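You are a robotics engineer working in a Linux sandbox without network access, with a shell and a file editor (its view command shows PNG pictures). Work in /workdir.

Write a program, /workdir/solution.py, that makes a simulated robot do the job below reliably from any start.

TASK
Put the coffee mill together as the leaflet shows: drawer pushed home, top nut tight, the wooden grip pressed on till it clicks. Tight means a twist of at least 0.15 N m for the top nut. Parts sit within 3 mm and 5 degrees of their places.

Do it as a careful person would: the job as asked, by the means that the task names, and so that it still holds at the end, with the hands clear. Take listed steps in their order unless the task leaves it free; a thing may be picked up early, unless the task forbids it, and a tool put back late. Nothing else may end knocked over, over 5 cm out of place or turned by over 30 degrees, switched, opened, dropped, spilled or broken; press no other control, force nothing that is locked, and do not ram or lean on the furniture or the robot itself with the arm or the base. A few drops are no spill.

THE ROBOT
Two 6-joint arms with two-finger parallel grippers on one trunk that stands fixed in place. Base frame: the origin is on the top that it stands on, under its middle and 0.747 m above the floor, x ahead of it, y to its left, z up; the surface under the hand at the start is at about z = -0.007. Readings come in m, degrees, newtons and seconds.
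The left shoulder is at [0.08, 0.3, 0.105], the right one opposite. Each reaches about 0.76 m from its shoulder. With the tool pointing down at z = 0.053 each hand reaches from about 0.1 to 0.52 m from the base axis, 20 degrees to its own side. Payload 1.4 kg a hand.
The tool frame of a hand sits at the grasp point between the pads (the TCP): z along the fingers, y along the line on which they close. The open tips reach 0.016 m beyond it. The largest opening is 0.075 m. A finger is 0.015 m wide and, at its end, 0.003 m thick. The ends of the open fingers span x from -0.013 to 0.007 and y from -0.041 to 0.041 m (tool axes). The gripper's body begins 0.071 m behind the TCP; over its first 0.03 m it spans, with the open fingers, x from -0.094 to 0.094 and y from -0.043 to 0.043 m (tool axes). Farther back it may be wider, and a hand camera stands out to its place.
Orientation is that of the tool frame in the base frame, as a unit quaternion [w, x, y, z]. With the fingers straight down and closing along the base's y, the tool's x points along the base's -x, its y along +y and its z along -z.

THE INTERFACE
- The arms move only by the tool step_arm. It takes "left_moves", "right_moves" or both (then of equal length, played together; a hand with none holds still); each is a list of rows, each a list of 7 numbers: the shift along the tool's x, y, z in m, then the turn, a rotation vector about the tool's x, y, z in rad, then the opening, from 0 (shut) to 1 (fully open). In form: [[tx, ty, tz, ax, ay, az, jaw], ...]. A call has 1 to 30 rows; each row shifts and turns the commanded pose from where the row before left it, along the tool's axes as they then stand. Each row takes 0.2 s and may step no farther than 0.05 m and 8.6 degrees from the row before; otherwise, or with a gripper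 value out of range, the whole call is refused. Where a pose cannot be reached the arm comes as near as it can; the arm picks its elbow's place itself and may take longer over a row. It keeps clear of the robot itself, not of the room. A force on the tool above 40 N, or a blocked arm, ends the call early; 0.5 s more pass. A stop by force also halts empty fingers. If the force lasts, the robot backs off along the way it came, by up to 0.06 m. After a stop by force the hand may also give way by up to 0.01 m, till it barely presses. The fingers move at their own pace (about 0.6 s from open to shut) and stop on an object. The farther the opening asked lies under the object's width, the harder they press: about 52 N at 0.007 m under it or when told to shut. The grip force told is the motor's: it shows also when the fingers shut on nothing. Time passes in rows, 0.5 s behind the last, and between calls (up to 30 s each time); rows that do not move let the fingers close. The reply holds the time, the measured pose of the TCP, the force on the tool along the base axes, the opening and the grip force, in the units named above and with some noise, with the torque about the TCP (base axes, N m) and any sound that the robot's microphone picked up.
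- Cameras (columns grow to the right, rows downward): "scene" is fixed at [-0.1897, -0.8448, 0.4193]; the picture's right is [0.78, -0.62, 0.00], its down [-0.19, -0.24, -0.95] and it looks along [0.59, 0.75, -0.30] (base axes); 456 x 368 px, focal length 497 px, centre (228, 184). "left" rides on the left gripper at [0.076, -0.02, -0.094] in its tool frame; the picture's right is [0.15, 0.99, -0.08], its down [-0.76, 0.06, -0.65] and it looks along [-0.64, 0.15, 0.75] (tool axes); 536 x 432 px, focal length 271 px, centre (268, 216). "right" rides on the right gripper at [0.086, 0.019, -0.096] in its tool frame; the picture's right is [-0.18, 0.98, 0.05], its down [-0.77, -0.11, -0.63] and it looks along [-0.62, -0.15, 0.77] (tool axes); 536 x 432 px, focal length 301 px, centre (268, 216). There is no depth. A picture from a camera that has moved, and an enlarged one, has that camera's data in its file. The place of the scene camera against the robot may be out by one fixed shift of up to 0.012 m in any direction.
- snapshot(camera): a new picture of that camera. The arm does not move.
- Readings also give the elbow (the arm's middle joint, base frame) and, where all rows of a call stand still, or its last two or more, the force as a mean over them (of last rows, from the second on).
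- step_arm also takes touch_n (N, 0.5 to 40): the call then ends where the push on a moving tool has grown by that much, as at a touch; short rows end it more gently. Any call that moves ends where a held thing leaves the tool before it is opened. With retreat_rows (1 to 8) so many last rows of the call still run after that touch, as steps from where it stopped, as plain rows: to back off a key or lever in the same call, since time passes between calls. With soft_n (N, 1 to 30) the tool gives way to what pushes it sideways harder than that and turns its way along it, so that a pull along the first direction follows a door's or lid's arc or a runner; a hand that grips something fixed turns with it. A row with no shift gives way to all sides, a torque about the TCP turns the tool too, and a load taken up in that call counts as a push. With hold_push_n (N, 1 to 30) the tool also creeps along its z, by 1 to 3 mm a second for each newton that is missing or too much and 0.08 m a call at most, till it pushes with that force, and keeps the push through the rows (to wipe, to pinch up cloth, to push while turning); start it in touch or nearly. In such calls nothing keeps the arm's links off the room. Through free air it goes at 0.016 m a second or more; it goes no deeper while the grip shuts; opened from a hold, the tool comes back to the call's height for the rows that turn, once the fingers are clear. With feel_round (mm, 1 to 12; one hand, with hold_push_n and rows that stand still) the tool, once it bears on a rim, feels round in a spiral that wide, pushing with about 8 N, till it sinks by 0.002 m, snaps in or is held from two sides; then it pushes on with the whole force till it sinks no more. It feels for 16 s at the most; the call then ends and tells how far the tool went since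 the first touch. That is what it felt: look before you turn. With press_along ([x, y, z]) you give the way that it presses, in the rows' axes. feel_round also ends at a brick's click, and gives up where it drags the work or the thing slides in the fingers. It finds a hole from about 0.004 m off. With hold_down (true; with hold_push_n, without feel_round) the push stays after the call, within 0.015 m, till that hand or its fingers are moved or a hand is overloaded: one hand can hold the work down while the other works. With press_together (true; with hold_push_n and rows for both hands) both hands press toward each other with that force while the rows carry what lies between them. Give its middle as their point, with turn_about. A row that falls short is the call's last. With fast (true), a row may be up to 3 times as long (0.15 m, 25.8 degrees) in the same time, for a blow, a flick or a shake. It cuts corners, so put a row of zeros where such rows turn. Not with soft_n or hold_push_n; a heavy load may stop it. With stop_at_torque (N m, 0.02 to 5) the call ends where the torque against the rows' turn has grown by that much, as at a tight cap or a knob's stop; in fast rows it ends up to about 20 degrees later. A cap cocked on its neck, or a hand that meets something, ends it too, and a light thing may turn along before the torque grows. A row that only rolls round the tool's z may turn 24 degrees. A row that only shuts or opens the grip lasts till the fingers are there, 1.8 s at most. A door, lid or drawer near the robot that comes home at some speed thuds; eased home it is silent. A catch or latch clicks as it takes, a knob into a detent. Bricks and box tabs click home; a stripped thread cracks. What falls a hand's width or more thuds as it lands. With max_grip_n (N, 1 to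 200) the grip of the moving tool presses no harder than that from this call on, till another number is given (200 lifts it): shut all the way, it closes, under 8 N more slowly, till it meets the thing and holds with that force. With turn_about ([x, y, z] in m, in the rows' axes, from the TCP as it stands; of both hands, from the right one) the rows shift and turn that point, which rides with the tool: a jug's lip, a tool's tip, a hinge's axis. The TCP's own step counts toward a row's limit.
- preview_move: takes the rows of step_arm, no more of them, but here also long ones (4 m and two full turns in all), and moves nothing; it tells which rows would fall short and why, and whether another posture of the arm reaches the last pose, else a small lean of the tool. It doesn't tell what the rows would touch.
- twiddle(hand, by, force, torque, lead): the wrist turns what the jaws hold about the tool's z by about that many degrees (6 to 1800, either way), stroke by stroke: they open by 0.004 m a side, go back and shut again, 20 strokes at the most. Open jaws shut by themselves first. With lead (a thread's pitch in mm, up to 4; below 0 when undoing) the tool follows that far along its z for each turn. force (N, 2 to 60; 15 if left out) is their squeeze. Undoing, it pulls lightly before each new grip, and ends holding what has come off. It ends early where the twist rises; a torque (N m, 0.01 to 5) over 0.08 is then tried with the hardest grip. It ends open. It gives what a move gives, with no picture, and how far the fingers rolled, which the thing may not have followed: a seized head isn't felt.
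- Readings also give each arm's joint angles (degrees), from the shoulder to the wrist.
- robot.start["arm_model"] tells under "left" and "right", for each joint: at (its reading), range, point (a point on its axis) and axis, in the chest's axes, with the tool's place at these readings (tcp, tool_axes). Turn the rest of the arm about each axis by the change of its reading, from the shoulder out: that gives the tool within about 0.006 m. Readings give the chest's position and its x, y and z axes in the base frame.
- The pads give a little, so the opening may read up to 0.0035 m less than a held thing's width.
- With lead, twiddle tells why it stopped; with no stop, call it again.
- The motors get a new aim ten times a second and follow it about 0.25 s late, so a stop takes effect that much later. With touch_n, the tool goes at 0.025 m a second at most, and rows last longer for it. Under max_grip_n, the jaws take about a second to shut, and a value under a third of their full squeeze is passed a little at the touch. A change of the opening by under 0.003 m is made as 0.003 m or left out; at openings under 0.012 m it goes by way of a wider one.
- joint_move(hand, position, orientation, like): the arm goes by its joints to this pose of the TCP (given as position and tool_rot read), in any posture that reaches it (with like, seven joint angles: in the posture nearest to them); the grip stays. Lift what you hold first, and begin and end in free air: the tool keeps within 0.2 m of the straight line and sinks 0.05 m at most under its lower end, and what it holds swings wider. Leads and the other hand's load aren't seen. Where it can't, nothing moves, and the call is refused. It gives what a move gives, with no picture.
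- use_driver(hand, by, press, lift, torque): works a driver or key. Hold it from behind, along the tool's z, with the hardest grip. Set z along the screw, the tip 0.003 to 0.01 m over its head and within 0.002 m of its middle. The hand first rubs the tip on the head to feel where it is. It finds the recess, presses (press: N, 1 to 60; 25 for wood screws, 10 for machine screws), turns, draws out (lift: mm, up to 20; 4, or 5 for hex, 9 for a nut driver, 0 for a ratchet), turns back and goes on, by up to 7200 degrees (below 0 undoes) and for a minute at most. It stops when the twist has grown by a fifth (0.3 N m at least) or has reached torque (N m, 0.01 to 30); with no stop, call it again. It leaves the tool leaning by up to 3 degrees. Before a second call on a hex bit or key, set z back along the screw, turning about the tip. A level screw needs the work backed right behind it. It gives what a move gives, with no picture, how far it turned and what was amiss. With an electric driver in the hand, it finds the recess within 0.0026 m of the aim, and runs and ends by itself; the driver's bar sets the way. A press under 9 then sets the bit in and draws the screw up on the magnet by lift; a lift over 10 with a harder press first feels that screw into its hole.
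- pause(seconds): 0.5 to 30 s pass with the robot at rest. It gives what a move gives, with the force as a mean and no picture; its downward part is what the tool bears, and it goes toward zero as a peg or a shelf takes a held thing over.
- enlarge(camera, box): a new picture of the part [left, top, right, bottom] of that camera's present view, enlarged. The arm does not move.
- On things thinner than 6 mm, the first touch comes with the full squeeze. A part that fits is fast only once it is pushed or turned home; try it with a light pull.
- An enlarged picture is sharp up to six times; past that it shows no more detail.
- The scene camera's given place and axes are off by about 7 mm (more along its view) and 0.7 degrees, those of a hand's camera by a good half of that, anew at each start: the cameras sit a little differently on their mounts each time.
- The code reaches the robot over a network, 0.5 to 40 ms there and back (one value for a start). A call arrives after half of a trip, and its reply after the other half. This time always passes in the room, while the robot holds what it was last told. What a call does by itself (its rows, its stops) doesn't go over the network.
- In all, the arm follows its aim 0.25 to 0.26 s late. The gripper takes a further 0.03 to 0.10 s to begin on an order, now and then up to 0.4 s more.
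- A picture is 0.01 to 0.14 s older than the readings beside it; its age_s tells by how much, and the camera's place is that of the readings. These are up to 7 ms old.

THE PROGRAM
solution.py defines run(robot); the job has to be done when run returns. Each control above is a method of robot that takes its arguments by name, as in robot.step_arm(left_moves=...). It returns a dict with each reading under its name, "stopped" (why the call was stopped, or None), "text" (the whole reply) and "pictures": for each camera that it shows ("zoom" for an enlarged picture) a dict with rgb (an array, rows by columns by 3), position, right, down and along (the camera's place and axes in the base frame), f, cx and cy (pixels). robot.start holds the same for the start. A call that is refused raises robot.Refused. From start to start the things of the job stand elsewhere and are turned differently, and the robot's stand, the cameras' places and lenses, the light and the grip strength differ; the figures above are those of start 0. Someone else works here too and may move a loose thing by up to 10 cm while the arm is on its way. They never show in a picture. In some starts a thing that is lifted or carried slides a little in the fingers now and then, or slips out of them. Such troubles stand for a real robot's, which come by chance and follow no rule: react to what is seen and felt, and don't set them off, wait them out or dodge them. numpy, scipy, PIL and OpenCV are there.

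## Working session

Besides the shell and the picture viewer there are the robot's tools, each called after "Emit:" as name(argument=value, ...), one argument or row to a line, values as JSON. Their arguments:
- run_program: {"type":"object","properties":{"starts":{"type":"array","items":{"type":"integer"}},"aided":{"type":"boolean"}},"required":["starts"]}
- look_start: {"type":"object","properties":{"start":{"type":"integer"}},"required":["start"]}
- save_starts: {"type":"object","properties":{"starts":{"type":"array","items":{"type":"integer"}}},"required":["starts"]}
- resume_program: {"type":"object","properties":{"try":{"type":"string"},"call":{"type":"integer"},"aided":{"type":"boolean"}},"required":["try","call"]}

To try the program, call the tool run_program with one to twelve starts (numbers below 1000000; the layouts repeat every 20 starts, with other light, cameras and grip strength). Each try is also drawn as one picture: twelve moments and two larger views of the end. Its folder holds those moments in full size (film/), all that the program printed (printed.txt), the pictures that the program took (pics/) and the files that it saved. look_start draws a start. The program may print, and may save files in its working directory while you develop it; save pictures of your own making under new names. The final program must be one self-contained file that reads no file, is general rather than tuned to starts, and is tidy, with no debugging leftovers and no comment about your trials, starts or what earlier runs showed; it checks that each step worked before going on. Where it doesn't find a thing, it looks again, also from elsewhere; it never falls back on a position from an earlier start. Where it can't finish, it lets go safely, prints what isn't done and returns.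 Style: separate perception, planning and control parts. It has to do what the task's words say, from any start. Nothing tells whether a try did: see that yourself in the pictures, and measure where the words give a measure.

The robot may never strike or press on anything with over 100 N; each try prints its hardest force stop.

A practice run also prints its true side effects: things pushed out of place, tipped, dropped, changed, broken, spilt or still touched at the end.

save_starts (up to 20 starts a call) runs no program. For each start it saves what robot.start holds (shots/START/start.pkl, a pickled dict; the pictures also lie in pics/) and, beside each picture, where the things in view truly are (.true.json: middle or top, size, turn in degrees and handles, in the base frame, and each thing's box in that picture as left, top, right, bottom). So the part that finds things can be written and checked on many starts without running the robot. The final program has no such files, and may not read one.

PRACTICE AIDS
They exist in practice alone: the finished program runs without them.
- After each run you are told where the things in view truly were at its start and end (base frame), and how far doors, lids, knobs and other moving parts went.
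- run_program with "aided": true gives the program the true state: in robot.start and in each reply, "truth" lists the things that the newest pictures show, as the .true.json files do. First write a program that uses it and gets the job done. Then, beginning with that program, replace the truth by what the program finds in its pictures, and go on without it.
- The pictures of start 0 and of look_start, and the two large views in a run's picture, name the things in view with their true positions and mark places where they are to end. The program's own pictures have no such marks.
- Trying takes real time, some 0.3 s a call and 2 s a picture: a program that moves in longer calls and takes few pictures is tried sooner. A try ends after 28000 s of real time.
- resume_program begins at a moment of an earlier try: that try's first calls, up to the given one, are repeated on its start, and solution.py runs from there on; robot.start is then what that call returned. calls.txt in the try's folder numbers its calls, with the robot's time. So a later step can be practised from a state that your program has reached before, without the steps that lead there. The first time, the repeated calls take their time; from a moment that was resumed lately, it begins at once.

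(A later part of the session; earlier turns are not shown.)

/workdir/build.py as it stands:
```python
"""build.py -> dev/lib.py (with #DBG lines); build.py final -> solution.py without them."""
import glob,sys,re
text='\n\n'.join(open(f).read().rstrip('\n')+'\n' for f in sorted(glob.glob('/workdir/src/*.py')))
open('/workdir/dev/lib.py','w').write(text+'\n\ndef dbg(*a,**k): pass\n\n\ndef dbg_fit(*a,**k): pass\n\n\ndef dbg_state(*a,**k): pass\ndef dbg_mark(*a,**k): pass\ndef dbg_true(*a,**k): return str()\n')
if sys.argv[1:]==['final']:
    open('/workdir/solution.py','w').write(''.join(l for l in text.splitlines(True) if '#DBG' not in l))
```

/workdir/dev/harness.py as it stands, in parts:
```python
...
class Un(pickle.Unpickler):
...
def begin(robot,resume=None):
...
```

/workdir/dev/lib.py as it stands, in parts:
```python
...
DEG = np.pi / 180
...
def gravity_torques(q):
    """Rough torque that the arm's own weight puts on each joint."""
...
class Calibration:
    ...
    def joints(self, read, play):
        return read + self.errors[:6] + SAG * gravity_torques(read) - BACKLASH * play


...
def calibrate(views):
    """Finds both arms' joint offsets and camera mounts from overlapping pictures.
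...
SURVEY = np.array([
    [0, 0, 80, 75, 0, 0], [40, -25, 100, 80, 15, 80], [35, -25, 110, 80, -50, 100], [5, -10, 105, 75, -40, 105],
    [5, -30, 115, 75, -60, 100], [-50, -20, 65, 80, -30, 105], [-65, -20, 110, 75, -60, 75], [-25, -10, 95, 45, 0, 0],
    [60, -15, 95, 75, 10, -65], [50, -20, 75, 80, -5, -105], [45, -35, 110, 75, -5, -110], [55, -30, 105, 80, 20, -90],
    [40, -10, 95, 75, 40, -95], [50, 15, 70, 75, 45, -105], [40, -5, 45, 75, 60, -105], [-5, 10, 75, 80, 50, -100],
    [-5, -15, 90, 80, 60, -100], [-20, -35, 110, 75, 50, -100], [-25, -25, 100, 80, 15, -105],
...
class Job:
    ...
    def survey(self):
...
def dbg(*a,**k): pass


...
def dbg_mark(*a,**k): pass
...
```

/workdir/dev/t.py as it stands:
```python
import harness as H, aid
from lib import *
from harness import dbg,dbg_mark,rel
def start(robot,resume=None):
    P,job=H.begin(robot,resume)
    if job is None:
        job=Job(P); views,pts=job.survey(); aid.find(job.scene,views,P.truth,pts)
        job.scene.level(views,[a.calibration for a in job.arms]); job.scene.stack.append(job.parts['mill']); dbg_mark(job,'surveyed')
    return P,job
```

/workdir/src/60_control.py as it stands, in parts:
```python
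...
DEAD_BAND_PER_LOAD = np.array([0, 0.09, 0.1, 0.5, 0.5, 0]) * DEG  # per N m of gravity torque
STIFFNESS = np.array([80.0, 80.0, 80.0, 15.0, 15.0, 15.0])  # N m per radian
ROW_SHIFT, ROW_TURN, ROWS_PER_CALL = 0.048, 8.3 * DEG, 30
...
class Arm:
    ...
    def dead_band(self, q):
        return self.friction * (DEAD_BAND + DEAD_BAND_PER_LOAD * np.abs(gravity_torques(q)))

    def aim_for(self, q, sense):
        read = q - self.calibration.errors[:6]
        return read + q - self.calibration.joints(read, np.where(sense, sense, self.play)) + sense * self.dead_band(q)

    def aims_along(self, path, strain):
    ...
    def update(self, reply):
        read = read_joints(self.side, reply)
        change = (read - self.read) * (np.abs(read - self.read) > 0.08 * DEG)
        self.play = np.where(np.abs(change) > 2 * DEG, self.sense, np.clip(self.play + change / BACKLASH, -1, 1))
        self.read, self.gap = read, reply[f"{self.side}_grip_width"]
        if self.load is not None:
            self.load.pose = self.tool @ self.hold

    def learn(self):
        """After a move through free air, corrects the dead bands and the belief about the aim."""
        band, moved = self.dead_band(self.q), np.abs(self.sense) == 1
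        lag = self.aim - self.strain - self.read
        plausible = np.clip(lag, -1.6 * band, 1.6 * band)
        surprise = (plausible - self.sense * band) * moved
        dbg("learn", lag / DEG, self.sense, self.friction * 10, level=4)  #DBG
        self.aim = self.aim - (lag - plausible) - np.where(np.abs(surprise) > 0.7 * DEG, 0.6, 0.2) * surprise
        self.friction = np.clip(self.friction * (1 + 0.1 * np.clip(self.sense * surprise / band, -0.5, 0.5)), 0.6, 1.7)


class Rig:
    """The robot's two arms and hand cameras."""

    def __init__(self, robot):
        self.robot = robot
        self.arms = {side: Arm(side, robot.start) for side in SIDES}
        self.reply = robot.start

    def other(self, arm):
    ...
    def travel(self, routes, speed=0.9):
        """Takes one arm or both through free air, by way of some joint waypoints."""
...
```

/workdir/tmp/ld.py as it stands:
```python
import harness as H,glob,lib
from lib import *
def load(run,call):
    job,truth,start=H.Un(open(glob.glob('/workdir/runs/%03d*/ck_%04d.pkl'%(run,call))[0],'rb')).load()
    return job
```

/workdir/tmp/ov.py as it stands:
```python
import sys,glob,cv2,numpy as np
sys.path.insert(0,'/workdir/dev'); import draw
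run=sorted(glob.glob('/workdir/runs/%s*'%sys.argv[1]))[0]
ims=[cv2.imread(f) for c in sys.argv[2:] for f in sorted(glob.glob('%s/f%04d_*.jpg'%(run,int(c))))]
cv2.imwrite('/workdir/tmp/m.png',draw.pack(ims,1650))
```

```bash
cd /workdir
python3 - <<'EOF'
p='src/60_control.py'; s=open(p).read()
a=s.index("    def learn(self):"); b=s.index("class Rig:")
s=s[:a]+'''    def learn(self):
        """After a move through free air, corrects the dead bands."""
        band = self.dead_band(self.q)
        lag = self.aim - self.strain - self.aim_for(self.q, np.zeros(6))
        dbg("learn", lag / DEG, self.sense, self.friction * 10, level=4)  #DBG
        surprise = np.clip(self.sense * lag / band - 1, -0.5, 0.5) * (np.abs(self.sense) == 1)
        self.friction = np.clip(self.friction * (1 + 0.1 * surprise), 0.6, 1.7)


'''+s[b:]
s=s.replace("STIFFNESS = np","DROOP = np.array([0, -0.02, 0.05, 0.1, 0.55, 0]) * DEG  # per N m of gravity torque\nSTIFFNESS = np")
s=s.replace("""        return read + q - self.calibration.joints(read, np.where(sense, sense, self.play)) + sense * self.dead_band(q)
""","""        read += q - self.calibration.joints(read, np.where(sense, sense, self.play))
        return read + sense * self.dead_band(q) - DROOP * gravity_torques(q)
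""")
open(p,'w').write(s)
EOF
python3 build.py
cat > solution.py <<'EOF'
import sys; sys.path.insert(0,'/workdir/dev')
from t import *
import pickle
def run(robot):
    P,_=H.begin(robot); job=Job(P); job.views,job.pts=job.survey(); P.snapshot(camera='scene'); dbg_mark(job,'survey')
    rig=job.rig; arm=job.arms[0]
    try:
        r=P.joint_move(hand='left',position=rig.reply['left_position'],orientation=rig.reply['left_tool_rot']); b=arm.read; arm.update(r); arm.aim=arm.read
        dbg('jm',(arm.read-b)/DEG,r['t']-rig.reply['t'])
    except P.Refused as e: dbg('refused',str(e))
    for q in SURVEY[-2:-8:-1]: rig.travel({arm:[q]})
EOF
```

```text
(no output)
```

Emit:
run_program(
  starts=[0,2,3,4,5,7,10],
  aided=true,
)

```text
start 0: the program ran to its end; ended at 88 s after 78 calls; force stops 0; side effects: none; picture: runs/031_start0/film.png
truly, at the start (base frame, m): mill body middle [0.412, -0.075, 0.045], turned 159.0 degrees; mill drawer middle [0.343, 0.163, 0.01], turned -42.0 degrees; burr shaft middle [0.37, -0.214, 0.069], turned -174.0 degrees; copper hopper middle [0.199, 0.221, 0.024], turned -7.0 degrees; hopper lid middle [0.43, 0.118, 0.004], turned -86.0 degrees; thrust collar middle [0.252, -0.242, -0.002], turned 132.0 degrees; crank middle [0.547, -0.366, 0.007], turned 50.0 degrees; top nut middle [0.186, -0.192, 0.002], turned -6.0 degrees; crank grip middle [0.44, -0.197, 0.005], turned -75.0 degrees; tube cap middle [0.43, 0.337, 0.001], turned -117.0 degrees; tube cap middle [0.35, 0.349, 0.001], turned -94.0 degrees; burr holder middle [0.37, -0.214, 0.005], turned -82.0 degrees; tube cap middle [0.472, 0.397, 0.001], turned -89.0 degrees; tube cap middle [0.358, 0.425, 0.001], turned -103.0 degrees; tube cap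 middle [0.418, 0.435, 0.001], turned -97.0 degrees; tube cap middle [0.215, 0.449, 0.001], turned -136.0 degrees
truly, at the end (base frame, m): mill body middle [0.412, -0.075, 0.045], turned 159.0 degrees; burr shaft middle [0.37, -0.214, 0.069], turned -174.0 degrees; copper hopper middle [0.199, 0.221, 0.024], turned -7.0 degrees; hopper lid middle [0.43, 0.118, 0.004], turned -86.0 degrees; thrust collar middle [0.252, -0.242, -0.002], turned 132.0 degrees; crank middle [0.547, -0.366, 0.007], turned 50.0 degrees; top nut middle [0.186, -0.192, 0.002], turned -6.0 degrees; crank grip middle [0.44, -0.197, 0.005], turned -75.0 degrees; scrap tray middle [0.389, -0.616, 0.01], turned -101.0 degrees; leaflet middle [0.629, -0.036, 0.136], turned -89.0 degrees; burr holder middle [0.37, -0.214, 0.005], turned -82.0 degrees; tube cap middle [0.43, 0.337, 0.001], turned -117.0 degrees; tube cap middle [0.35, 0.349, 0.001], turned -94.0 degrees; tube cap middle [0.472, 0.397, 0.001], turned -89.0 degrees; tube cap middle [0.358, 0.425, 0.001], turned -103.0 degrees; tube cap middle [0.418, 0.435, 0.001], turned -97.0 degrees

start 2: the program ran to its end; ended at 89 s after 78 calls; force stops 0; side effects: none; picture: runs/031_start2/film.png
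truly, at the start (base frame, m): mill body middle [0.383, -0.052, 0.042], turned -95.0 degrees; mill drawer middle [0.258, 0.168, 0.009], turned 95.0 degrees; burr shaft middle [0.476, -0.204, 0.066], turned 147.0 degrees; ring burr middle [0.55, -0.306, 0.002], turned 27.0 degrees; copper hopper middle [0.493, 0.301, 0.022], turned -176.0 degrees; hopper lid middle [0.397, 0.146, 0.003], turned -41.0 degrees; thrust collar middle [0.246, 0.09, -0.003], turned 84.0 degrees; crank middle [0.284, -0.327, 0.006], turned -64.0 degrees; top nut middle [0.293, -0.246, 0.001], turned -157.0 degrees; crank grip middle [0.333, -0.174, 0.004], turned -64.0 degrees; tube cap middle [0.401, 0.367, 0.001], turned -77.0 degrees; burr holder middle [0.476, -0.204, 0.004], turned -100.0 degrees; tube cap middle [0.471, 0.397, 0.001], turned -96.0 degrees; tube cap middle [0.285, 0.416, 0.001], turned -58.0 degrees; tube cap middle [0.51, 0.445, 0.001], turned -71.0 degrees; tube cap middle [0.443, 0.48, 0.001], turned -129.0 degrees
truly, at the end (base frame, m): mill body middle [0.383, -0.052, 0.042], turned -95.0 degrees; mill drawer middle [0.258, 0.168, 0.009], turned 95.0 degrees; burr shaft middle [0.476, -0.204, 0.066], turned 147.0 degrees; ring burr middle [0.55, -0.306, 0.002], turned 27.0 degrees; copper hopper middle [0.493, 0.301, 0.022], turned -176.0 degrees; hopper lid middle [0.397, 0.146, 0.003], turned -41.0 degrees; thrust collar middle [0.246, 0.09, -0.003], turned 84.0 degrees; crank middle [0.284, -0.327, 0.006], turned -64.0 degrees; top nut middle [0.293, -0.246, 0.001], turned -157.0 degrees; crank grip middle [0.333, -0.174, 0.004], turned -64.0 degrees; scrap tray middle [0.397, -0.58, 0.01], turned -102.0 degrees; leaflet middle [0.638, -0.022, 0.121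], turned -96.0 degrees; burr holder middle [0.476, -0.204, 0.004], turned -100.0 degrees; tube cap middle [0.401, 0.367, 0.001], turned -77.0 degrees; tube cap middle [0.471, 0.397, 0.001], turned -96.0 degrees; tube cap middle [0.285, 0.416, 0.001], turned -58.0 degrees

start 3: the program ran to its end; ended at 89 s after 78 calls; force stops 0; side effects: none; picture: runs/031_start3/film.png
truly, at the start (base frame, m): mill body middle [0.396, 0.009, 0.045], turned -122.0 degrees; mill drawer middle [0.409, 0.199, 0.011], turned -109.0 degrees; burr shaft middle [0.416, -0.127, 0.07], turned -121.0 degrees; ring burr middle [0.238, -0.173, 0.003], turned -74.0 degrees; copper hopper middle [0.24, 0.298, 0.024], turned -49.0 degrees; hopper lid middle [0.311, -0.119, 0.004], turned -61.0 degrees; crank middle [0.331, -0.317, 0.007], turned -80.0 degrees; top nut middle [0.4, -0.249, 0.002], turned -21.0 degrees; crank grip middle [0.356, -0.211, 0.005], turned -1.0 degrees; tube cap middle [0.434, 0.398, 0.001], turned -106.0 degrees; tube cap middle [0.365, 0.416, 0.001], turned -57.0 degrees; burr holder middle [0.416, -0.127, 0.005], turned -75.0 degrees; tube cap middle [0.347, 0.475, 0.001], turned -62.0 degrees; tube cap middle [0.397, 0.509, 0.001], turned -91.0 degrees; tube cap middle [0.485, 0.522, 0.001], turned -75.0 degrees; tube cap middle [0.245, 0.498, 0.001], turned -148.0 degrees
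truly, at the end (base frame, m): mill body middle [0.396, 0.009, 0.045], turned -122.0 degrees; mill drawer middle [0.409, 0.199, 0.011], turned -109.0 degrees; burr shaft middle [0.416, -0.127, 0.07], turned -121.0 degrees; ring burr middle [0.238, -0.173, 0.003], turned -74.0 degrees; copper hopper middle [0.24, 0.298, 0.024], turned -49.0 degrees; hopper lid middle [0.311, -0.119, 0.004], turned -61.0 degrees; crank middle [0.331, -0.317, 0.007], turned -80.0 degrees; top nut middle [0.4, -0.249, 0.002], turned -21.0 degrees; crank grip middle [0.356, -0.211, 0.005], turned -1.0 degrees; leaflet middle [0.622, 0.021, 0.135], turned -92.0 degrees; scrap tray middle [0.371, -0.621, 0.012], turned -117.0 degrees; burr holder middle [0.416, -0.127, 0.005], turned -75.0 degrees; tube cap middle [0.434, 0.398, 0.001], turned -106.0 degrees; leaflet middle [0.595, -0.803, 0.135], turned -92.0 degrees; tube cap middle [0.365, 0.416, 0.001], turned -57.0 degrees

start 4: the program ran to its end; ended at 88 s after 78 calls; force stops 0; side effects: none; picture: runs/031_start4/film.png
truly, at the start (base frame, m): mill body middle [0.225, -0.097, 0.044], turned 3.0 degrees; mill drawer middle [0.262, 0.084, 0.009], turned -67.0 degrees; burr shaft middle [0.418, -0.194, 0.068], turned -130.0 degrees; ring burr middle [0.281, -0.294, 0.002], turned -36.0 degrees; copper hopper middle [0.389, 0.242, 0.022], turned 164.0 degrees; hopper lid middle [0.424, 0.004, 0.003], turned -70.0 degrees; thrust collar middle [0.408, -0.27, -0.003], turned -62.0 degrees; crank middle [0.464, -0.414, 0.006], turned 3.0 degrees; top nut middle [0.341, -0.266, 0.001], turned 165.0 degrees; crank grip middle [0.337, -0.183, 0.004], turned -108.0 degrees; tube cap middle [0.485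, 0.323, 0.0], turned -87.0 degrees; burr holder middle [0.418, -0.194, 0.004], turned -82.0 degrees; tube cap middle [0.415, 0.401, 0.0], turned -107.0 degrees; tube cap middle [0.305, 0.366, 0.0], turned -141.0 degrees; tube cap middle [0.549, 0.326, 0.0], turned -119.0 degrees; tube cap middle [0.395, 0.463, 0.0], turned -110.0 degrees
truly, at the end (base frame, m): mill body middle [0.225, -0.097, 0.044], turned 3.0 degrees; mill drawer middle [0.262, 0.084, 0.009], turned -67.0 degrees; burr shaft middle [0.418, -0.194, 0.068], turned -130.0 degrees; ring burr middle [0.281, -0.294, 0.002], turned -36.0 degrees; copper hopper middle [0.389, 0.242, 0.022], turned 164.0 degrees; hopper lid middle [0.424, 0.004, 0.003], turned -70.0 degrees; thrust collar middle [0.408, -0.27, -0.003], turned -62.0 degrees; crank middle [0.464, -0.414, 0.006], turned 3.0 degrees; top nut middle [0.341, -0.266, 0.001], turned 165.0 degrees; crank grip middle [0.337, -0.183, 0.004], turned -108.0 degrees; scrap tray middle [0.324, -0.664, 0.01], turned -56.0 degrees; leaflet middle [0.631, -0.082, 0.134], turned -96.0 degrees; burr holder middle [0.418, -0.194, 0.004], turned -82.0 degrees; tube cap middle [0.485, 0.323, 0.0], turned -87.0 degrees; tube cap middle [0.549, 0.326, 0.0], turned -119.0 degrees; tube cap middle [0.305, 0.366, 0.0], turned -141.0 degrees

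start 5: the program ran to its end; ended at 90 s after 78 calls; force stops 0; side effects: none; picture: runs/031_start5/film.png
truly, at the start (base frame, m): mill body middle [0.332, -0.029, 0.042], turned 118.0 degrees; mill drawer middle [0.267, 0.219, 0.008], turned 64.0 degrees; burr shaft middle [0.472, -0.112, 0.065], turned 34.0 degrees; ring burr middle [0.262, -0.254, 0.002], turned 35.0 degrees; copper hopper middle [0.274, 0.364, 0.021], turned 57.0 degrees; hopper lid middle [0.373, 0.163, 0.002], turned -96.0 degrees; thrust collar middle [0.48, -0.226, -0.003], turned 108.0 degrees; crank middle [0.358, -0.287, 0.005], turned -13.0 degrees; top nut middle [0.16, -0.15, 0.0], turned 66.0 degrees; tube cap middle [0.445, 0.424, 0.0], turned -88.0 degrees; tube cap middle [0.377, 0.434, 0.0], turned -79.0 degrees; burr holder middle [0.472, -0.112, 0.003], turned -104.0 degrees; tube cap middle [0.305, 0.485, 0.0], turned -105.0 degrees; tube cap middle [0.537, 0.469, 0.0], turned -102.0 degrees; scrap tray middle [0.388, -0.529, 0.008], turned -72.0 degrees; tube cap middle [0.384, 0.534, 0.0], turned -80.0 degrees
truly, at the end (base frame, m): mill body middle [0.332, -0.029, 0.042], turned 118.0 degrees; mill drawer middle [0.267, 0.219, 0.008], turned 64.0 degrees; burr shaft middle [0.472, -0.112, 0.065], turned 34.0 degrees; ring burr middle [0.262, -0.254, 0.002], turned 35.0 degrees; copper hopper middle [0.274, 0.364, 0.021], turned 57.0 degrees; hopper lid middle [0.373, 0.163, 0.002], turned -96.0 degrees; thrust collar middle [0.48, -0.226, -0.003], turned 108.0 degrees; crank middle [0.358, -0.287, 0.005], turned -13.0 degrees; top nut middle [0.16, -0.15, 0.0], turned 66.0 degrees; scrap tray middle [0.388, -0.529, 0.008], turned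 -72.0 degrees; leaflet middle [0.646, 0.049, 0.127], turned -91.0 degrees; burr holder middle [0.472, -0.112, 0.003], turned -104.0 degrees; leaflet middle [0.625, -0.776, 0.127], turned -91.0 degrees; tube cap middle [0.445, 0.424, 0.0], turned -88.0 degrees; tube cap middle [0.377, 0.434, 0.0], turned -79.0 degrees

start 7: the program ran to its end; ended at 90 s after 78 calls; force stops 0; side effects: none; picture: runs/031_start7/film.png
truly, at the start (base frame, m): mill body middle [0.307, 0.004, 0.048], turned 113.0 degrees; mill drawer middle [0.207, 0.168, 0.014], turned -102.0 degrees; burr shaft middle [0.488, -0.168, 0.072], turned 68.0 degrees; ring burr middle [0.389, 0.221, 0.007], turned 63.0 degrees; copper hopper middle [0.287, 0.345, 0.027], turned 92.0 degrees; hopper lid middle [0.521, 0.355, 0.008], turned -163.0 degrees; thrust collar middle [0.592, -0.248, 0.002], turned -60.0 degrees; crank middle [0.457, -0.307, 0.011], turned -160.0 degrees; crank grip middle [0.319, -0.124, 0.009], turned 2.0 degrees; tube cap middle [0.376, 0.406, 0.006], turned -44.0 degrees; tube cap middle [0.446, 0.432, 0.006], turned -79.0 degrees; burr holder middle [0.488, -0.168, 0.009], turned -103.0 degrees; tube cap middle [0.303, 0.44, 0.006], turned -87.0 degrees; tube cap middle [0.517, 0.468, 0.006], turned -81.0 degrees; tube cap middle [0.328, 0.5, 0.006], turned -80.0 degrees; tube cap middle [0.362, 0.55, 0.006], turned -117.0 degrees
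truly, at the end (base frame, m): mill body middle [0.307, 0.004, 0.048], turned 113.0 degrees; mill drawer middle [0.207, 0.168, 0.014], turned -102.0 degrees; burr shaft middle [0.488, -0.168, 0.072], turned 68.0 degrees; ring burr middle [0.389, 0.221, 0.007], turned 63.0 degrees; copper hopper middle [0.287, 0.345, 0.027], turned 92.0 degrees; hopper lid middle [0.521, 0.355, 0.008], turned -163.0 degrees; thrust collar middle [0.592, -0.248, 0.002], turned -60.0 degrees; crank middle [0.457, -0.307, 0.011], turned -160.0 degrees; crank grip middle [0.319, -0.124, 0.009], turned 2.0 degrees; scrap tray middle [0.48, -0.596, 0.015], turned -54.0 degrees; leaflet middle [0.63, 0.039, 0.122], turned -87.0 degrees; centring cap middle [0.374, -0.821, 0.145], turned -87.0 degrees; filter housing middle [0.374, -0.821, 0.098], turned -87.0 degrees; burr holder middle [0.488, -0.168, 0.009], turned -103.0 degrees; stained cartridge middle [0.374, -0.821, 0.086], turned -87.0 degrees; water filter middle [0.379, -0.76, 0.095], turned -87.0 degrees

start 10: the program ran to its end; ended at 89 s after 78 calls; force stops 0; side effects: none; picture: runs/031_start10/film.png
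truly, at the start (base frame, m): mill body middle [0.222, -0.033, 0.049], turned 34.0 degrees; mill drawer middle [0.437, 0.103, 0.015], turned 75.0 degrees; burr shaft middle [0.407, -0.221, 0.073], turned -177.0 degrees; ring burr middle [0.247, -0.257, 0.008], turned -39.0 degrees; copper hopper middle [0.355, 0.269, 0.028], turned -8.0 degrees; hopper lid middle [0.412, -0.047, 0.009], turned -59.0 degrees; thrust collar middle [0.372, -0.435, 0.003], turned -170.0 degrees; crank middle [0.439, -0.388, 0.011], turned -129.0 degrees; top nut middle [0.372, -0.104, 0.007], turned 168.0 degrees; crank grip middle [0.413, -0.132, 0.01], turned 70.0 degrees; tube cap middle [0.432, 0.357, 0.006], turned -91.0 degrees; tube cap middle [0.357, 0.357, 0.006], turned -75.0 degrees; burr holder middle [0.407, -0.221, 0.01], turned -68.0 degrees; tube cap middle [0.513, 0.337, 0.006], turned -83.0 degrees; tube cap middle [0.245, 0.333, 0.006], turned -80.0 degrees; tube cap middle [0.302, 0.424, 0.006], turned -69.0 degrees
truly, at the end (base frame, m): mill body middle [0.222, -0.033, 0.049], turned 34.0 degrees; mill drawer middle [0.437, 0.103, 0.015], turned 75.0 degrees; burr shaft middle [0.407, -0.221, 0.073], turned -177.0 degrees; ring burr middle [0.247, -0.257, 0.008], turned -39.0 degrees; copper hopper middle [0.355, 0.269, 0.028], turned -8.0 degrees; hopper lid middle [0.412, -0.047, 0.009], turned -59.0 degrees; thrust collar middle [0.372, -0.435, 0.003], turned -170.0 degrees; crank middle [0.439, -0.388, 0.011], turned -129.0 degrees; top nut middle [0.372, -0.104, 0.007], turned 168.0 degrees; crank grip middle [0.413, -0.132, 0.01], turned 70.0 degrees; scrap tray middle [0.329, -0.647, 0.016], turned -33.0 degrees; burr holder middle [0.407, -0.221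, 0.01], turned -68.0 degrees; leaflet middle [0.615, -0.083, 0.121], turned -92.0 degrees; tube cap middle [0.432, 0.357, 0.006], turned -91.0 degrees; tube cap middle [0.357, 0.357, 0.006], turned -75.0 degrees; tube cap middle [0.513, 0.337, 0.006], turned -83.0 degrees
```

Emit:
run_program(
  starts=[11,12,14,15,17,18,19],
  aided=true,
)

```text
start 11: the program ran to its end; ended at 88 s after 78 calls; force stops 0; side effects: none; picture: runs/032_start11/film.png
truly, at the start (base frame, m): mill body middle [0.446, 0.024, 0.047], turned 155.0 degrees; mill drawer middle [0.217, 0.274, 0.013], turned -37.0 degrees; burr shaft middle [0.47, -0.125, 0.071], turned -91.0 degrees; ring burr middle [0.363, -0.354, 0.006], turned 98.0 degrees; copper hopper middle [0.199, 0.118, 0.026], turned -112.0 degrees; hopper lid middle [0.412, 0.177, 0.007], turned 100.0 degrees; thrust collar middle [0.366, -0.21, 0.001], turned 42.0 degrees; crank middle [0.614, -0.268, 0.01], turned 85.0 degrees; top nut middle [0.424, -0.177, 0.005], turned 110.0 degrees; crank grip middle [0.319, -0.123, 0.008], turned 59.0 degrees; tube cap middle [0.353, 0.347, 0.005], turned -66.0 degrees; tube cap middle [0.416, 0.406, 0.005], turned -103.0 degrees; tube cap middle [0.476, 0.425, 0.005], turned -71.0 degrees; burr holder middle [0.47, -0.125, 0.008], turned -92.0 degrees; tube cap middle [0.397, 0.516, 0.005], turned -103.0 degrees; scrap tray middle [0.442, -0.563, 0.014], turned -77.0 degrees
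truly, at the end (base frame, m): mill body middle [0.446, 0.024, 0.047], turned 155.0 degrees; mill drawer middle [0.217, 0.274, 0.013], turned -37.0 degrees; burr shaft middle [0.47, -0.125, 0.071], turned -91.0 degrees; ring burr middle [0.363, -0.354, 0.006], turned 98.0 degrees; copper hopper middle [0.199, 0.118, 0.026], turned -112.0 degrees; hopper lid middle [0.412, 0.177, 0.007], turned 100.0 degrees; thrust collar middle [0.366, -0.21, 0.001], turned 42.0 degrees; crank middle [0.614, -0.268, 0.01], turned 85.0 degrees; top nut middle [0.424, -0.177, 0.005], turned 110.0 degrees; crank grip middle [0.319, -0.123, 0.008], turned 59.0 degrees; scrap tray middle [0.442, -0.563, 0.014], turned -77.0 degrees; leaflet middle [0.64, 0.045, 0.121], turned -82.0 degrees; tube cap middle [0.353, 0.347, 0.005], turned -66.0 degrees; burr holder middle [0.47, -0.125, 0.008], turned -92.0 degrees; tube cap middle [0.416, 0.406, 0.005], turned -103.0 degrees; tube cap middle [0.476, 0.425, 0.005], turned -71.0 degrees

start 12: the program ran to its end; ended at 86 s after 78 calls; force stops 0; side effects: none; picture: runs/032_start12/film.png
truly, at the start (base frame, m): mill body middle [0.395, -0.044, 0.053], turned -92.0 degrees; mill drawer middle [0.15, 0.056, 0.018], turned -176.0 degrees; burr shaft middle [0.381, -0.255, 0.077], turned 14.0 degrees; ring burr middle [0.364, -0.39, 0.01], turned -51.0 degrees; copper hopper middle [0.405, 0.253, 0.031], turned -19.0 degrees; hopper lid middle [0.382, 0.11, 0.011], turned -29.0 degrees; thrust collar middle [0.304, 0.003, 0.005], turned 118.0 degrees; crank middle [0.256, -0.143, 0.014], turned 151.0 degrees; top nut middle [0.364, -0.152, 0.009], turned 127.0 degrees; crank grip middle [0.519, -0.322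, 0.012], turned -124.0 degrees; tube cap middle [0.403, 0.338, 0.008], turned -95.0 degrees; burr holder middle [0.381, -0.255, 0.012], turned -104.0 degrees; tube cap middle [0.479, 0.322, 0.008], turned -102.0 degrees; tube cap middle [0.399, 0.404, 0.008], turned -95.0 degrees; tube cap middle [0.463, 0.399, 0.008], turned -95.0 degrees; tube cap middle [0.273, 0.339, 0.008], turned -57.0 degrees
truly, at the end (base frame, m): mill body middle [0.395, -0.044, 0.053], turned -92.0 degrees; mill drawer middle [0.15, 0.056, 0.018], turned -176.0 degrees; burr shaft middle [0.381, -0.255, 0.077], turned 14.0 degrees; ring burr middle [0.364, -0.39, 0.01], turned -51.0 degrees; copper hopper middle [0.405, 0.253, 0.031], turned -19.0 degrees; hopper lid middle [0.382, 0.11, 0.011], turned -29.0 degrees; thrust collar middle [0.304, 0.003, 0.005], turned 118.0 degrees; crank middle [0.256, -0.143, 0.014], turned 151.0 degrees; top nut middle [0.364, -0.152, 0.009], turned 127.0 degrees; crank grip middle [0.519, -0.322, 0.012], turned -124.0 degrees; burr holder middle [0.381, -0.255, 0.012], turned -104.0 degrees; leaflet middle [0.609, -0.039, 0.125], turned -93.0 degrees; scrap tray middle [0.416, -0.676, 0.018], turned -151.0 degrees; tube cap middle [0.479, 0.322, 0.008], turned -102.0 degrees; tube cap middle [0.403, 0.338, 0.008], turned -95.0 degrees; tube cap middle [0.273, 0.339, 0.008], turned -57.0 degrees

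start 14: the program ran to its end; ended at 88 s after 78 calls; force stops 0; side effects: none; picture: runs/032_start14/film.png
truly, at the start (base frame, m): mill body middle [0.363, 0.01, 0.047], turned 169.0 degrees; mill drawer middle [0.484, 0.148, 0.014], turned -36.0 degrees; burr shaft middle [0.44, -0.214, 0.072], turned -36.0 degrees; ring burr middle [0.364, -0.12, 0.007], turned 111.0 degrees; copper hopper middle [0.643, 0.245, 0.027], turned 121.0 degrees; hopper lid middle [0.3, 0.183, 0.007], turned -39.0 degrees; thrust collar middle [0.436, -0.13, 0.002], turned -178.0 degrees; crank middle [0.251, -0.182, 0.01], turned 93.0 degrees; top nut middle [0.258, 0.003, 0.005], turned 70.0 degrees; crank grip middle [0.339, -0.304, 0.008], turned -110.0 degrees; tube cap middle [0.425, 0.349, 0.005], turned -112.0 degrees; burr holder middle [0.44, -0.214, 0.009], turned -85.0 degrees; tube cap middle [0.495, 0.331, 0.005], turned -55.0 degrees; tube cap middle [0.299, 0.393, 0.005], turned -121.0 degrees; tube cap middle [0.411, 0.453, 0.005], turned -97.0 degrees; tube cap middle [0.569, 0.352, 0.005], turned -64.0 degrees
truly, at the end (base frame, m): mill body middle [0.363, 0.01, 0.047], turned 169.0 degrees; mill drawer middle [0.484, 0.148, 0.014], turned -36.0 degrees; burr shaft middle [0.44, -0.214, 0.072], turned -36.0 degrees; ring burr middle [0.364, -0.12, 0.007], turned 111.0 degrees; copper hopper middle [0.643, 0.245, 0.027], turned 121.0 degrees; hopper lid middle [0.3, 0.183, 0.007], turned -39.0 degrees; thrust collar middle [0.436, -0.13, 0.002], turned -178.0 degrees; crank middle [0.251, -0.182, 0.01], turned 93.0 degrees; top nut middle [0.258, 0.003, 0.005], turned 70.0 degrees; crank grip middle [0.339, -0.304, 0.008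], turned -110.0 degrees; scrap tray middle [0.325, -0.619, 0.015], turned -67.0 degrees; burr holder middle [0.44, -0.214, 0.009], turned -85.0 degrees; leaflet middle [0.636, -0.043, 0.122], turned -97.0 degrees; tube cap middle [0.495, 0.331, 0.005], turned -55.0 degrees; tube cap middle [0.425, 0.349, 0.005], turned -112.0 degrees; tube cap middle [0.569, 0.352, 0.005], turned -64.0 degrees

start 15: the program ran to its end; ended at 85 s after 78 calls; force stops 0; side effects: none; picture: runs/032_start15/film.png
truly, at the start (base frame, m): mill body middle [0.333, -0.074, 0.046], turned -100.0 degrees; mill drawer middle [0.116, -0.084, 0.011], turned -57.0 degrees; burr shaft middle [0.284, -0.215, 0.07], turned 90.0 degrees; ring burr middle [0.417, -0.314, 0.004], turned 89.0 degrees; copper hopper middle [0.406, 0.192, 0.024], turned 138.0 degrees; hopper lid middle [0.319, 0.104, 0.005], turned -96.0 degrees; crank middle [0.173, -0.273, 0.007], turned 21.0 degrees; top nut middle [0.375, -0.177, 0.003], turned -96.0 degrees; crank grip middle [0.256, -0.315, 0.006], turned 19.0 degrees; tube cap middle [0.342, 0.332, 0.002], turned -74.0 degrees; tube cap middle [0.382, 0.385, 0.002], turned -84.0 degrees; tube cap middle [0.482, 0.34, 0.002], turned -68.0 degrees; burr holder middle [0.284, -0.215, 0.006], turned -109.0 degrees; tube cap middle [0.436, 0.44, 0.002], turned -112.0 degrees; tube cap middle [0.339, 0.437, 0.002], turned -109.0 degrees; tube cap middle [0.223, 0.325, 0.002], turned -132.0 degrees
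truly, at the end (base frame, m): mill body middle [0.333, -0.074, 0.046], turned -100.0 degrees; mill drawer middle [0.116, -0.084, 0.011], turned -57.0 degrees; burr shaft middle [0.284, -0.215, 0.07], turned 90.0 degrees; ring burr middle [0.417, -0.314, 0.004], turned 89.0 degrees; copper hopper middle [0.406, 0.192, 0.024], turned 138.0 degrees; hopper lid middle [0.319, 0.104, 0.005], turned -96.0 degrees; crank middle [0.173, -0.273, 0.007], turned 21.0 degrees; crank grip middle [0.256, -0.315, 0.006], turned 19.0 degrees; scrap tray middle [0.305, -0.605, 0.012], turned -95.0 degrees; leaflet middle [0.574, -0.073, 0.131], turned -96.0 degrees; tube cap middle [0.342, 0.332, 0.002], turned -74.0 degrees; tube cap middle [0.482, 0.34, 0.002], turned -68.0 degrees; burr holder middle [0.284, -0.215, 0.006], turned -109.0 degrees; tube cap middle [0.223, 0.325, 0.002], turned -132.0 degrees; tube cap middle [0.382, 0.385, 0.002], turned -84.0 degrees; tube cap middle [0.339, 0.437, 0.002], turned -109.0 degrees

start 17: the program ran to its end; ended at 90 s after 78 calls; force stops 0; side effects: none; picture: runs/032_start17/film.png
truly, at the start (base frame, m): mill body middle [0.405, 0.039, 0.051], turned -12.0 degrees; mill drawer middle [0.253, 0.088, 0.016], turned 84.0 degrees; burr shaft middle [0.446, -0.152, 0.076], turned 141.0 degrees; ring burr middle [0.249, -0.005, 0.009], turned -43.0 degrees; copper hopper middle [0.231, 0.19, 0.029], turned -103.0 degrees; hopper lid middle [0.372, 0.242, 0.009], turned 4.0 degrees; thrust collar middle [0.302, -0.112, 0.003], turned -164.0 degrees; crank middle [0.525, -0.336, 0.012], turned -84.0 degrees; top nut middle [0.386, -0.297, 0.007], turned -78.0 degrees; crank grip middle [0.295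, -0.184, 0.011], turned 167.0 degrees; tube cap middle [0.359, 0.36, 0.007], turned -142.0 degrees; tube cap middle [0.472, 0.355, 0.007], turned -79.0 degrees; tube cap middle [0.367, 0.429, 0.007], turned -41.0 degrees; tube cap middle [0.3, 0.398, 0.007], turned -152.0 degrees; burr holder middle [0.446, -0.152, 0.011], turned -97.0 degrees; tube cap middle [0.484, 0.441, 0.007], turned -119.0 degrees
truly, at the end (base frame, m): mill body middle [0.405, 0.039, 0.051], turned -12.0 degrees; mill drawer middle [0.253, 0.088, 0.016], turned 84.0 degrees; burr shaft middle [0.446, -0.152, 0.076], turned 141.0 degrees; ring burr middle [0.249, -0.005, 0.009], turned -43.0 degrees; copper hopper middle [0.231, 0.19, 0.029], turned -103.0 degrees; hopper lid middle [0.372, 0.242, 0.009], turned 4.0 degrees; thrust collar middle [0.302, -0.112, 0.003], turned -164.0 degrees; crank middle [0.525, -0.336, 0.012], turned -84.0 degrees; top nut middle [0.386, -0.297, 0.007], turned -78.0 degrees; crank grip middle [0.295, -0.184, 0.011], turned 167.0 degrees; scrap tray middle [0.381, -0.58, 0.015], turned -92.0 degrees; leaflet middle [0.634, 0.016, 0.122], turned -96.0 degrees; tube cap middle [0.472, 0.355, 0.007], turned -79.0 degrees; tube cap middle [0.359, 0.36, 0.007], turned -142.0 degrees; burr holder middle [0.446, -0.152, 0.011], turned -97.0 degrees; tube cap middle [0.3, 0.398, 0.007], turned -152.0 degrees

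start 18: the program ran to its end; ended at 87 s after 78 calls; force stops 0; side effects: none; picture: runs/032_start18/film.png
truly, at the start (base frame, m): mill body middle [0.393, 0.045, 0.045], turned 43.0 degrees; burr shaft middle [0.433, -0.167, 0.069], turned -64.0 degrees; ring burr middle [0.42, -0.093, 0.004], turned 32.0 degrees; copper hopper middle [0.55, 0.294, 0.024], turned 156.0 degrees; hopper lid middle [0.396, 0.246, 0.005], turned 45.0 degrees; thrust collar middle [0.509, -0.369, -0.001], turned 96.0 degrees; crank middle [0.379, -0.371, 0.007], turned 42.0 degrees; top nut middle [0.343, -0.256, 0.003], turned -28.0 degrees; crank grip middle [0.294, -0.108, 0.006], turned -170.0 degrees; tube cap middle [0.445, 0.338, 0.002], turned -60.0 degrees; tube cap middle [0.344, 0.356, 0.002], turned -111.0 degrees; tube cap middle [0.293, 0.323, 0.002], turned -124.0 degrees; tube cap middle [0.392, 0.424, 0.002], turned -84.0 degrees; burr holder middle [0.433, -0.167, 0.006], turned -110.0 degrees; tube cap middle [0.506, 0.385, 0.002], turned -91.0 degrees; tube cap middle [0.482, 0.446, 0.002], turned -81.0 degrees
truly, at the end (base frame, m): mill body middle [0.393, 0.045, 0.045], turned 43.0 degrees; mill drawer middle [0.223, 0.158, 0.011], turned -17.0 degrees; burr shaft middle [0.433, -0.167, 0.069], turned -64.0 degrees; ring burr middle [0.42, -0.093, 0.004], turned 32.0 degrees; copper hopper middle [0.55, 0.294, 0.024], turned 156.0 degrees; hopper lid middle [0.396, 0.246, 0.005], turned 45.0 degrees; thrust collar middle [0.509, -0.369, -0.001], turned 96.0 degrees; crank middle [0.379, -0.371, 0.007], turned 42.0 degrees; top nut middle [0.343, -0.256, 0.003], turned -28.0 degrees; crank grip middle [0.294, -0.108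, 0.006], turned -170.0 degrees; leaflet middle [0.635, -0.039, 0.133], turned -89.0 degrees; tube cap middle [0.293, 0.323, 0.002], turned -124.0 degrees; tube cap middle [0.445, 0.338, 0.002], turned -60.0 degrees; tube cap middle [0.344, 0.356, 0.002], turned -111.0 degrees; burr holder middle [0.433, -0.167, 0.006], turned -110.0 degrees; tube cap middle [0.506, 0.385, 0.002], turned -91.0 degrees

start 19: the program ran to its end; ended at 89 s after 78 calls; force stops 0; side effects: none; picture: runs/032_start19/film.png
truly, at the start (base frame, m): mill body middle [0.409, 0.109, 0.046], turned 152.0 degrees; mill drawer middle [0.206, 0.061, 0.012], turned 177.0 degrees; burr shaft middle [0.327, -0.161, 0.071], turned -32.0 degrees; ring burr middle [0.336, -0.264, 0.005], turned -175.0 degrees; copper hopper middle [0.192, 0.244, 0.025], turned 170.0 degrees; hopper lid middle [0.343, 0.26, 0.005], turned 118.0 degrees; thrust collar middle [0.124, -0.203, 0.0], turned 125.0 degrees; crank middle [0.33, -0.041, 0.008], turned -15.0 degrees; top nut middle [0.476, -0.266, 0.003], turned -85.0 degrees; crank grip middle [0.4, -0.233, 0.007], turned -71.0 degrees; tube cap middle [0.373, 0.353, 0.003], turned -79.0 degrees; tube cap middle [0.363, 0.411, 0.003], turned -114.0 degrees; burr holder middle [0.327, -0.161, 0.007], turned -101.0 degrees; tube cap middle [0.434, 0.466, 0.003], turned -144.0 degrees; tube cap middle [0.372, 0.514, 0.003], turned -67.0 degrees; tube cap middle [0.525, 0.477, 0.003], turned -125.0 degrees
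truly, at the end (base frame, m): mill body middle [0.409, 0.109, 0.046], turned 152.0 degrees; mill drawer middle [0.206, 0.061, 0.012], turned 177.0 degrees; burr shaft middle [0.327, -0.161, 0.071], turned -32.0 degrees; ring burr middle [0.336, -0.264, 0.005], turned -175.0 degrees; copper hopper middle [0.192, 0.244, 0.025], turned 170.0 degrees; hopper lid middle [0.343, 0.26, 0.005], turned 118.0 degrees; thrust collar middle [0.124, -0.203, 0.0], turned 125.0 degrees; crank middle [0.33, -0.041, 0.008], turned -15.0 degrees; top nut middle [0.476, -0.266, 0.003], turned -85.0 degrees; crank grip middle [0.4, -0.233, 0.007], turned -71.0 degrees; scrap tray middle [0.301, -0.587, 0.012], turned -59.0 degrees; leaflet middle [0.605, -0.031, 0.121], turned -95.0 degrees; tube cap middle [0.373, 0.353, 0.003], turned -79.0 degrees; burr holder middle [0.327, -0.161, 0.007], turned -101.0 degrees; tube cap middle [0.363, 0.411, 0.003], turned -114.0 degrees; filter housing middle [0.327, -0.837, 0.095], turned -39.0 degrees
```

```bash
cd /workdir
grep -h -E 'jm|refused|TEXT' runs/03[12]*/log.txt | cut -c1-200 | head -8; grep -h bundle runs/03[12]*/log.txt | cut -c1-40 | tr '\n' ';'; ./lg 031_start0 72 | head -8
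cat > tmp/mk.py <<'EOF'
import sys,pickle; sys.path.insert(0,'tmp')
from ld import *
import logs
TR=pickle.load(open('tmp/truths.pkl','rb'))
for n in range(20):
    f=glob.glob('runs/03[12]_start%d/ck_*.pkl'%n)
    if f:
        job,truth,start=H.Un(open(f[0],'rb')).load(); V,pts=job.views,job.pts
    else:
        V,cal,truth,log=logs.load('009_start%d'%n); V=[v for v in V if not getattr(v,'zoom',0)]; pts=calibrate(V)
    print(n,len(V),len(pts),[k for k in H.aid.NAMES.values() if k not in truth],end='; ')
    pickle.dump((V,pts,truth),open('tmp/sv_%d.pkl'%n,'wb'))
EOF
./py tmp/mk.py
```

```text
72 75s jm [ 0.  -0.1  0.1 -0.6 -0.  -0.1] 8.30
72 76s jm [ 0.1 -0.  -0.1 -0.2 -0.1 -0. ] 8.70
72 76s jm [ 0.1 -0.  -0.1 -0.4 -0.1 -0.1] 9.20
72 76s jm [ 0.1  0.2 -0.3 -0.2  0.  -0. ] 9.40
72 74s jm [ 0.1 -0.   0.  -0.1  0.   0. ] 7.50
72 77s jm [ 0.  -0.  -0.  -0.2 -0.1 -0. ] 8.50
72 76s jm [-0.   0.  -0.2 -0.  -0.3  0. ] 7.80
72 74s jm [ 0.1 -0.1 -0.1 -0.1 -0.1 -0.1] 7.80
70 67s bundle 1357 px 0.26 noise [0.1 0.;70 67s bundle 1473 px 0.26 noise [0.1 0.;70 66s bundle 1363 px 0.28 noise [0. 0. ;70 66s bundle 1437 px 0.28 noise [0.1 0.;70 67s bundle 1018 px 0.28 noise [0.1 0.;70 69s bundle 1169 px 0.27 noise [0.1 0.;70 68s bundle 1087 px 0.27 noise [0.1 0.;70 67s bundle 1334 px 0.28 noise [0.1 0.;70 67s bundle 1076 px 0.26 noise [0. 0. ;70 67s bundle 1125 px 0.32 noise [0.1 0.;70 66s bundle 976 px 0.28 noise [0.1 0. ;70 69s bundle 1215 px 0.33 noise [0.1 0.;70 67s bundle 1536 px 0.28 noise [0.1 0.;70 69s bundle 1256 px 0.29 noise [0.1 0.;72 jm [0 -.1 .1 -.6 0 -.1] 8.30
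73 l at [288.1 322.7 275.3] miss [.2 -.6 .7] dq [-.2 .2 -.3 .3 0 0] F [1.6 .4 2.5] gap .0
74 l at [249.9 231.4 220.9] miss [-.1 -.9 4.2] dq [.3 .2 -.8 .6 .7 .4] F [-1.7 1.7 -2.7] gap .0
75 l at [233.7 127.3 273.1] miss [1.4 -1.8 3.7] dq [-.2 .7 -1.2 .4 .1 -.5] F [-1.3 2.9 -4.] gap .0
76 l at [161.7 100.1 321.9] miss [-.6 -.3 1.6] dq [-.2 .1 -.5 .3 -.1 -.2] F [1.1 -1.4 3.9] gap .0
77 l at [270.6 119. 380.2] miss [0 -.5 2.4] dq [0 .5 -.7 .7 .6 .4] F [-3.1 -3.4 -5.2] gap .0
78 l at [391.5 118.7 308.1] miss [.6 -.6 1.3] dq [0 .4 -.5 .4 .4 -.3] F [-5.5 -.6 -5.4] gap .0
0 46 1163 []; 1 46 1292 []; 2 46 1112 []; 3 46 1224 []; 4 46 827 []; 5 46 969 []; 6 46 972 []; 7 46 904 []; 8 46 1357 []; 9 46 966 []; 10 46 1238 []; 11 46 1091 []; 12 46 896 []; 13 46 798 []; 14 46 909 []; 15 46 794 []; 16 46 906 []; 17 46 998 []; 18 46 1280 []; 19 46 1024 []; 
```

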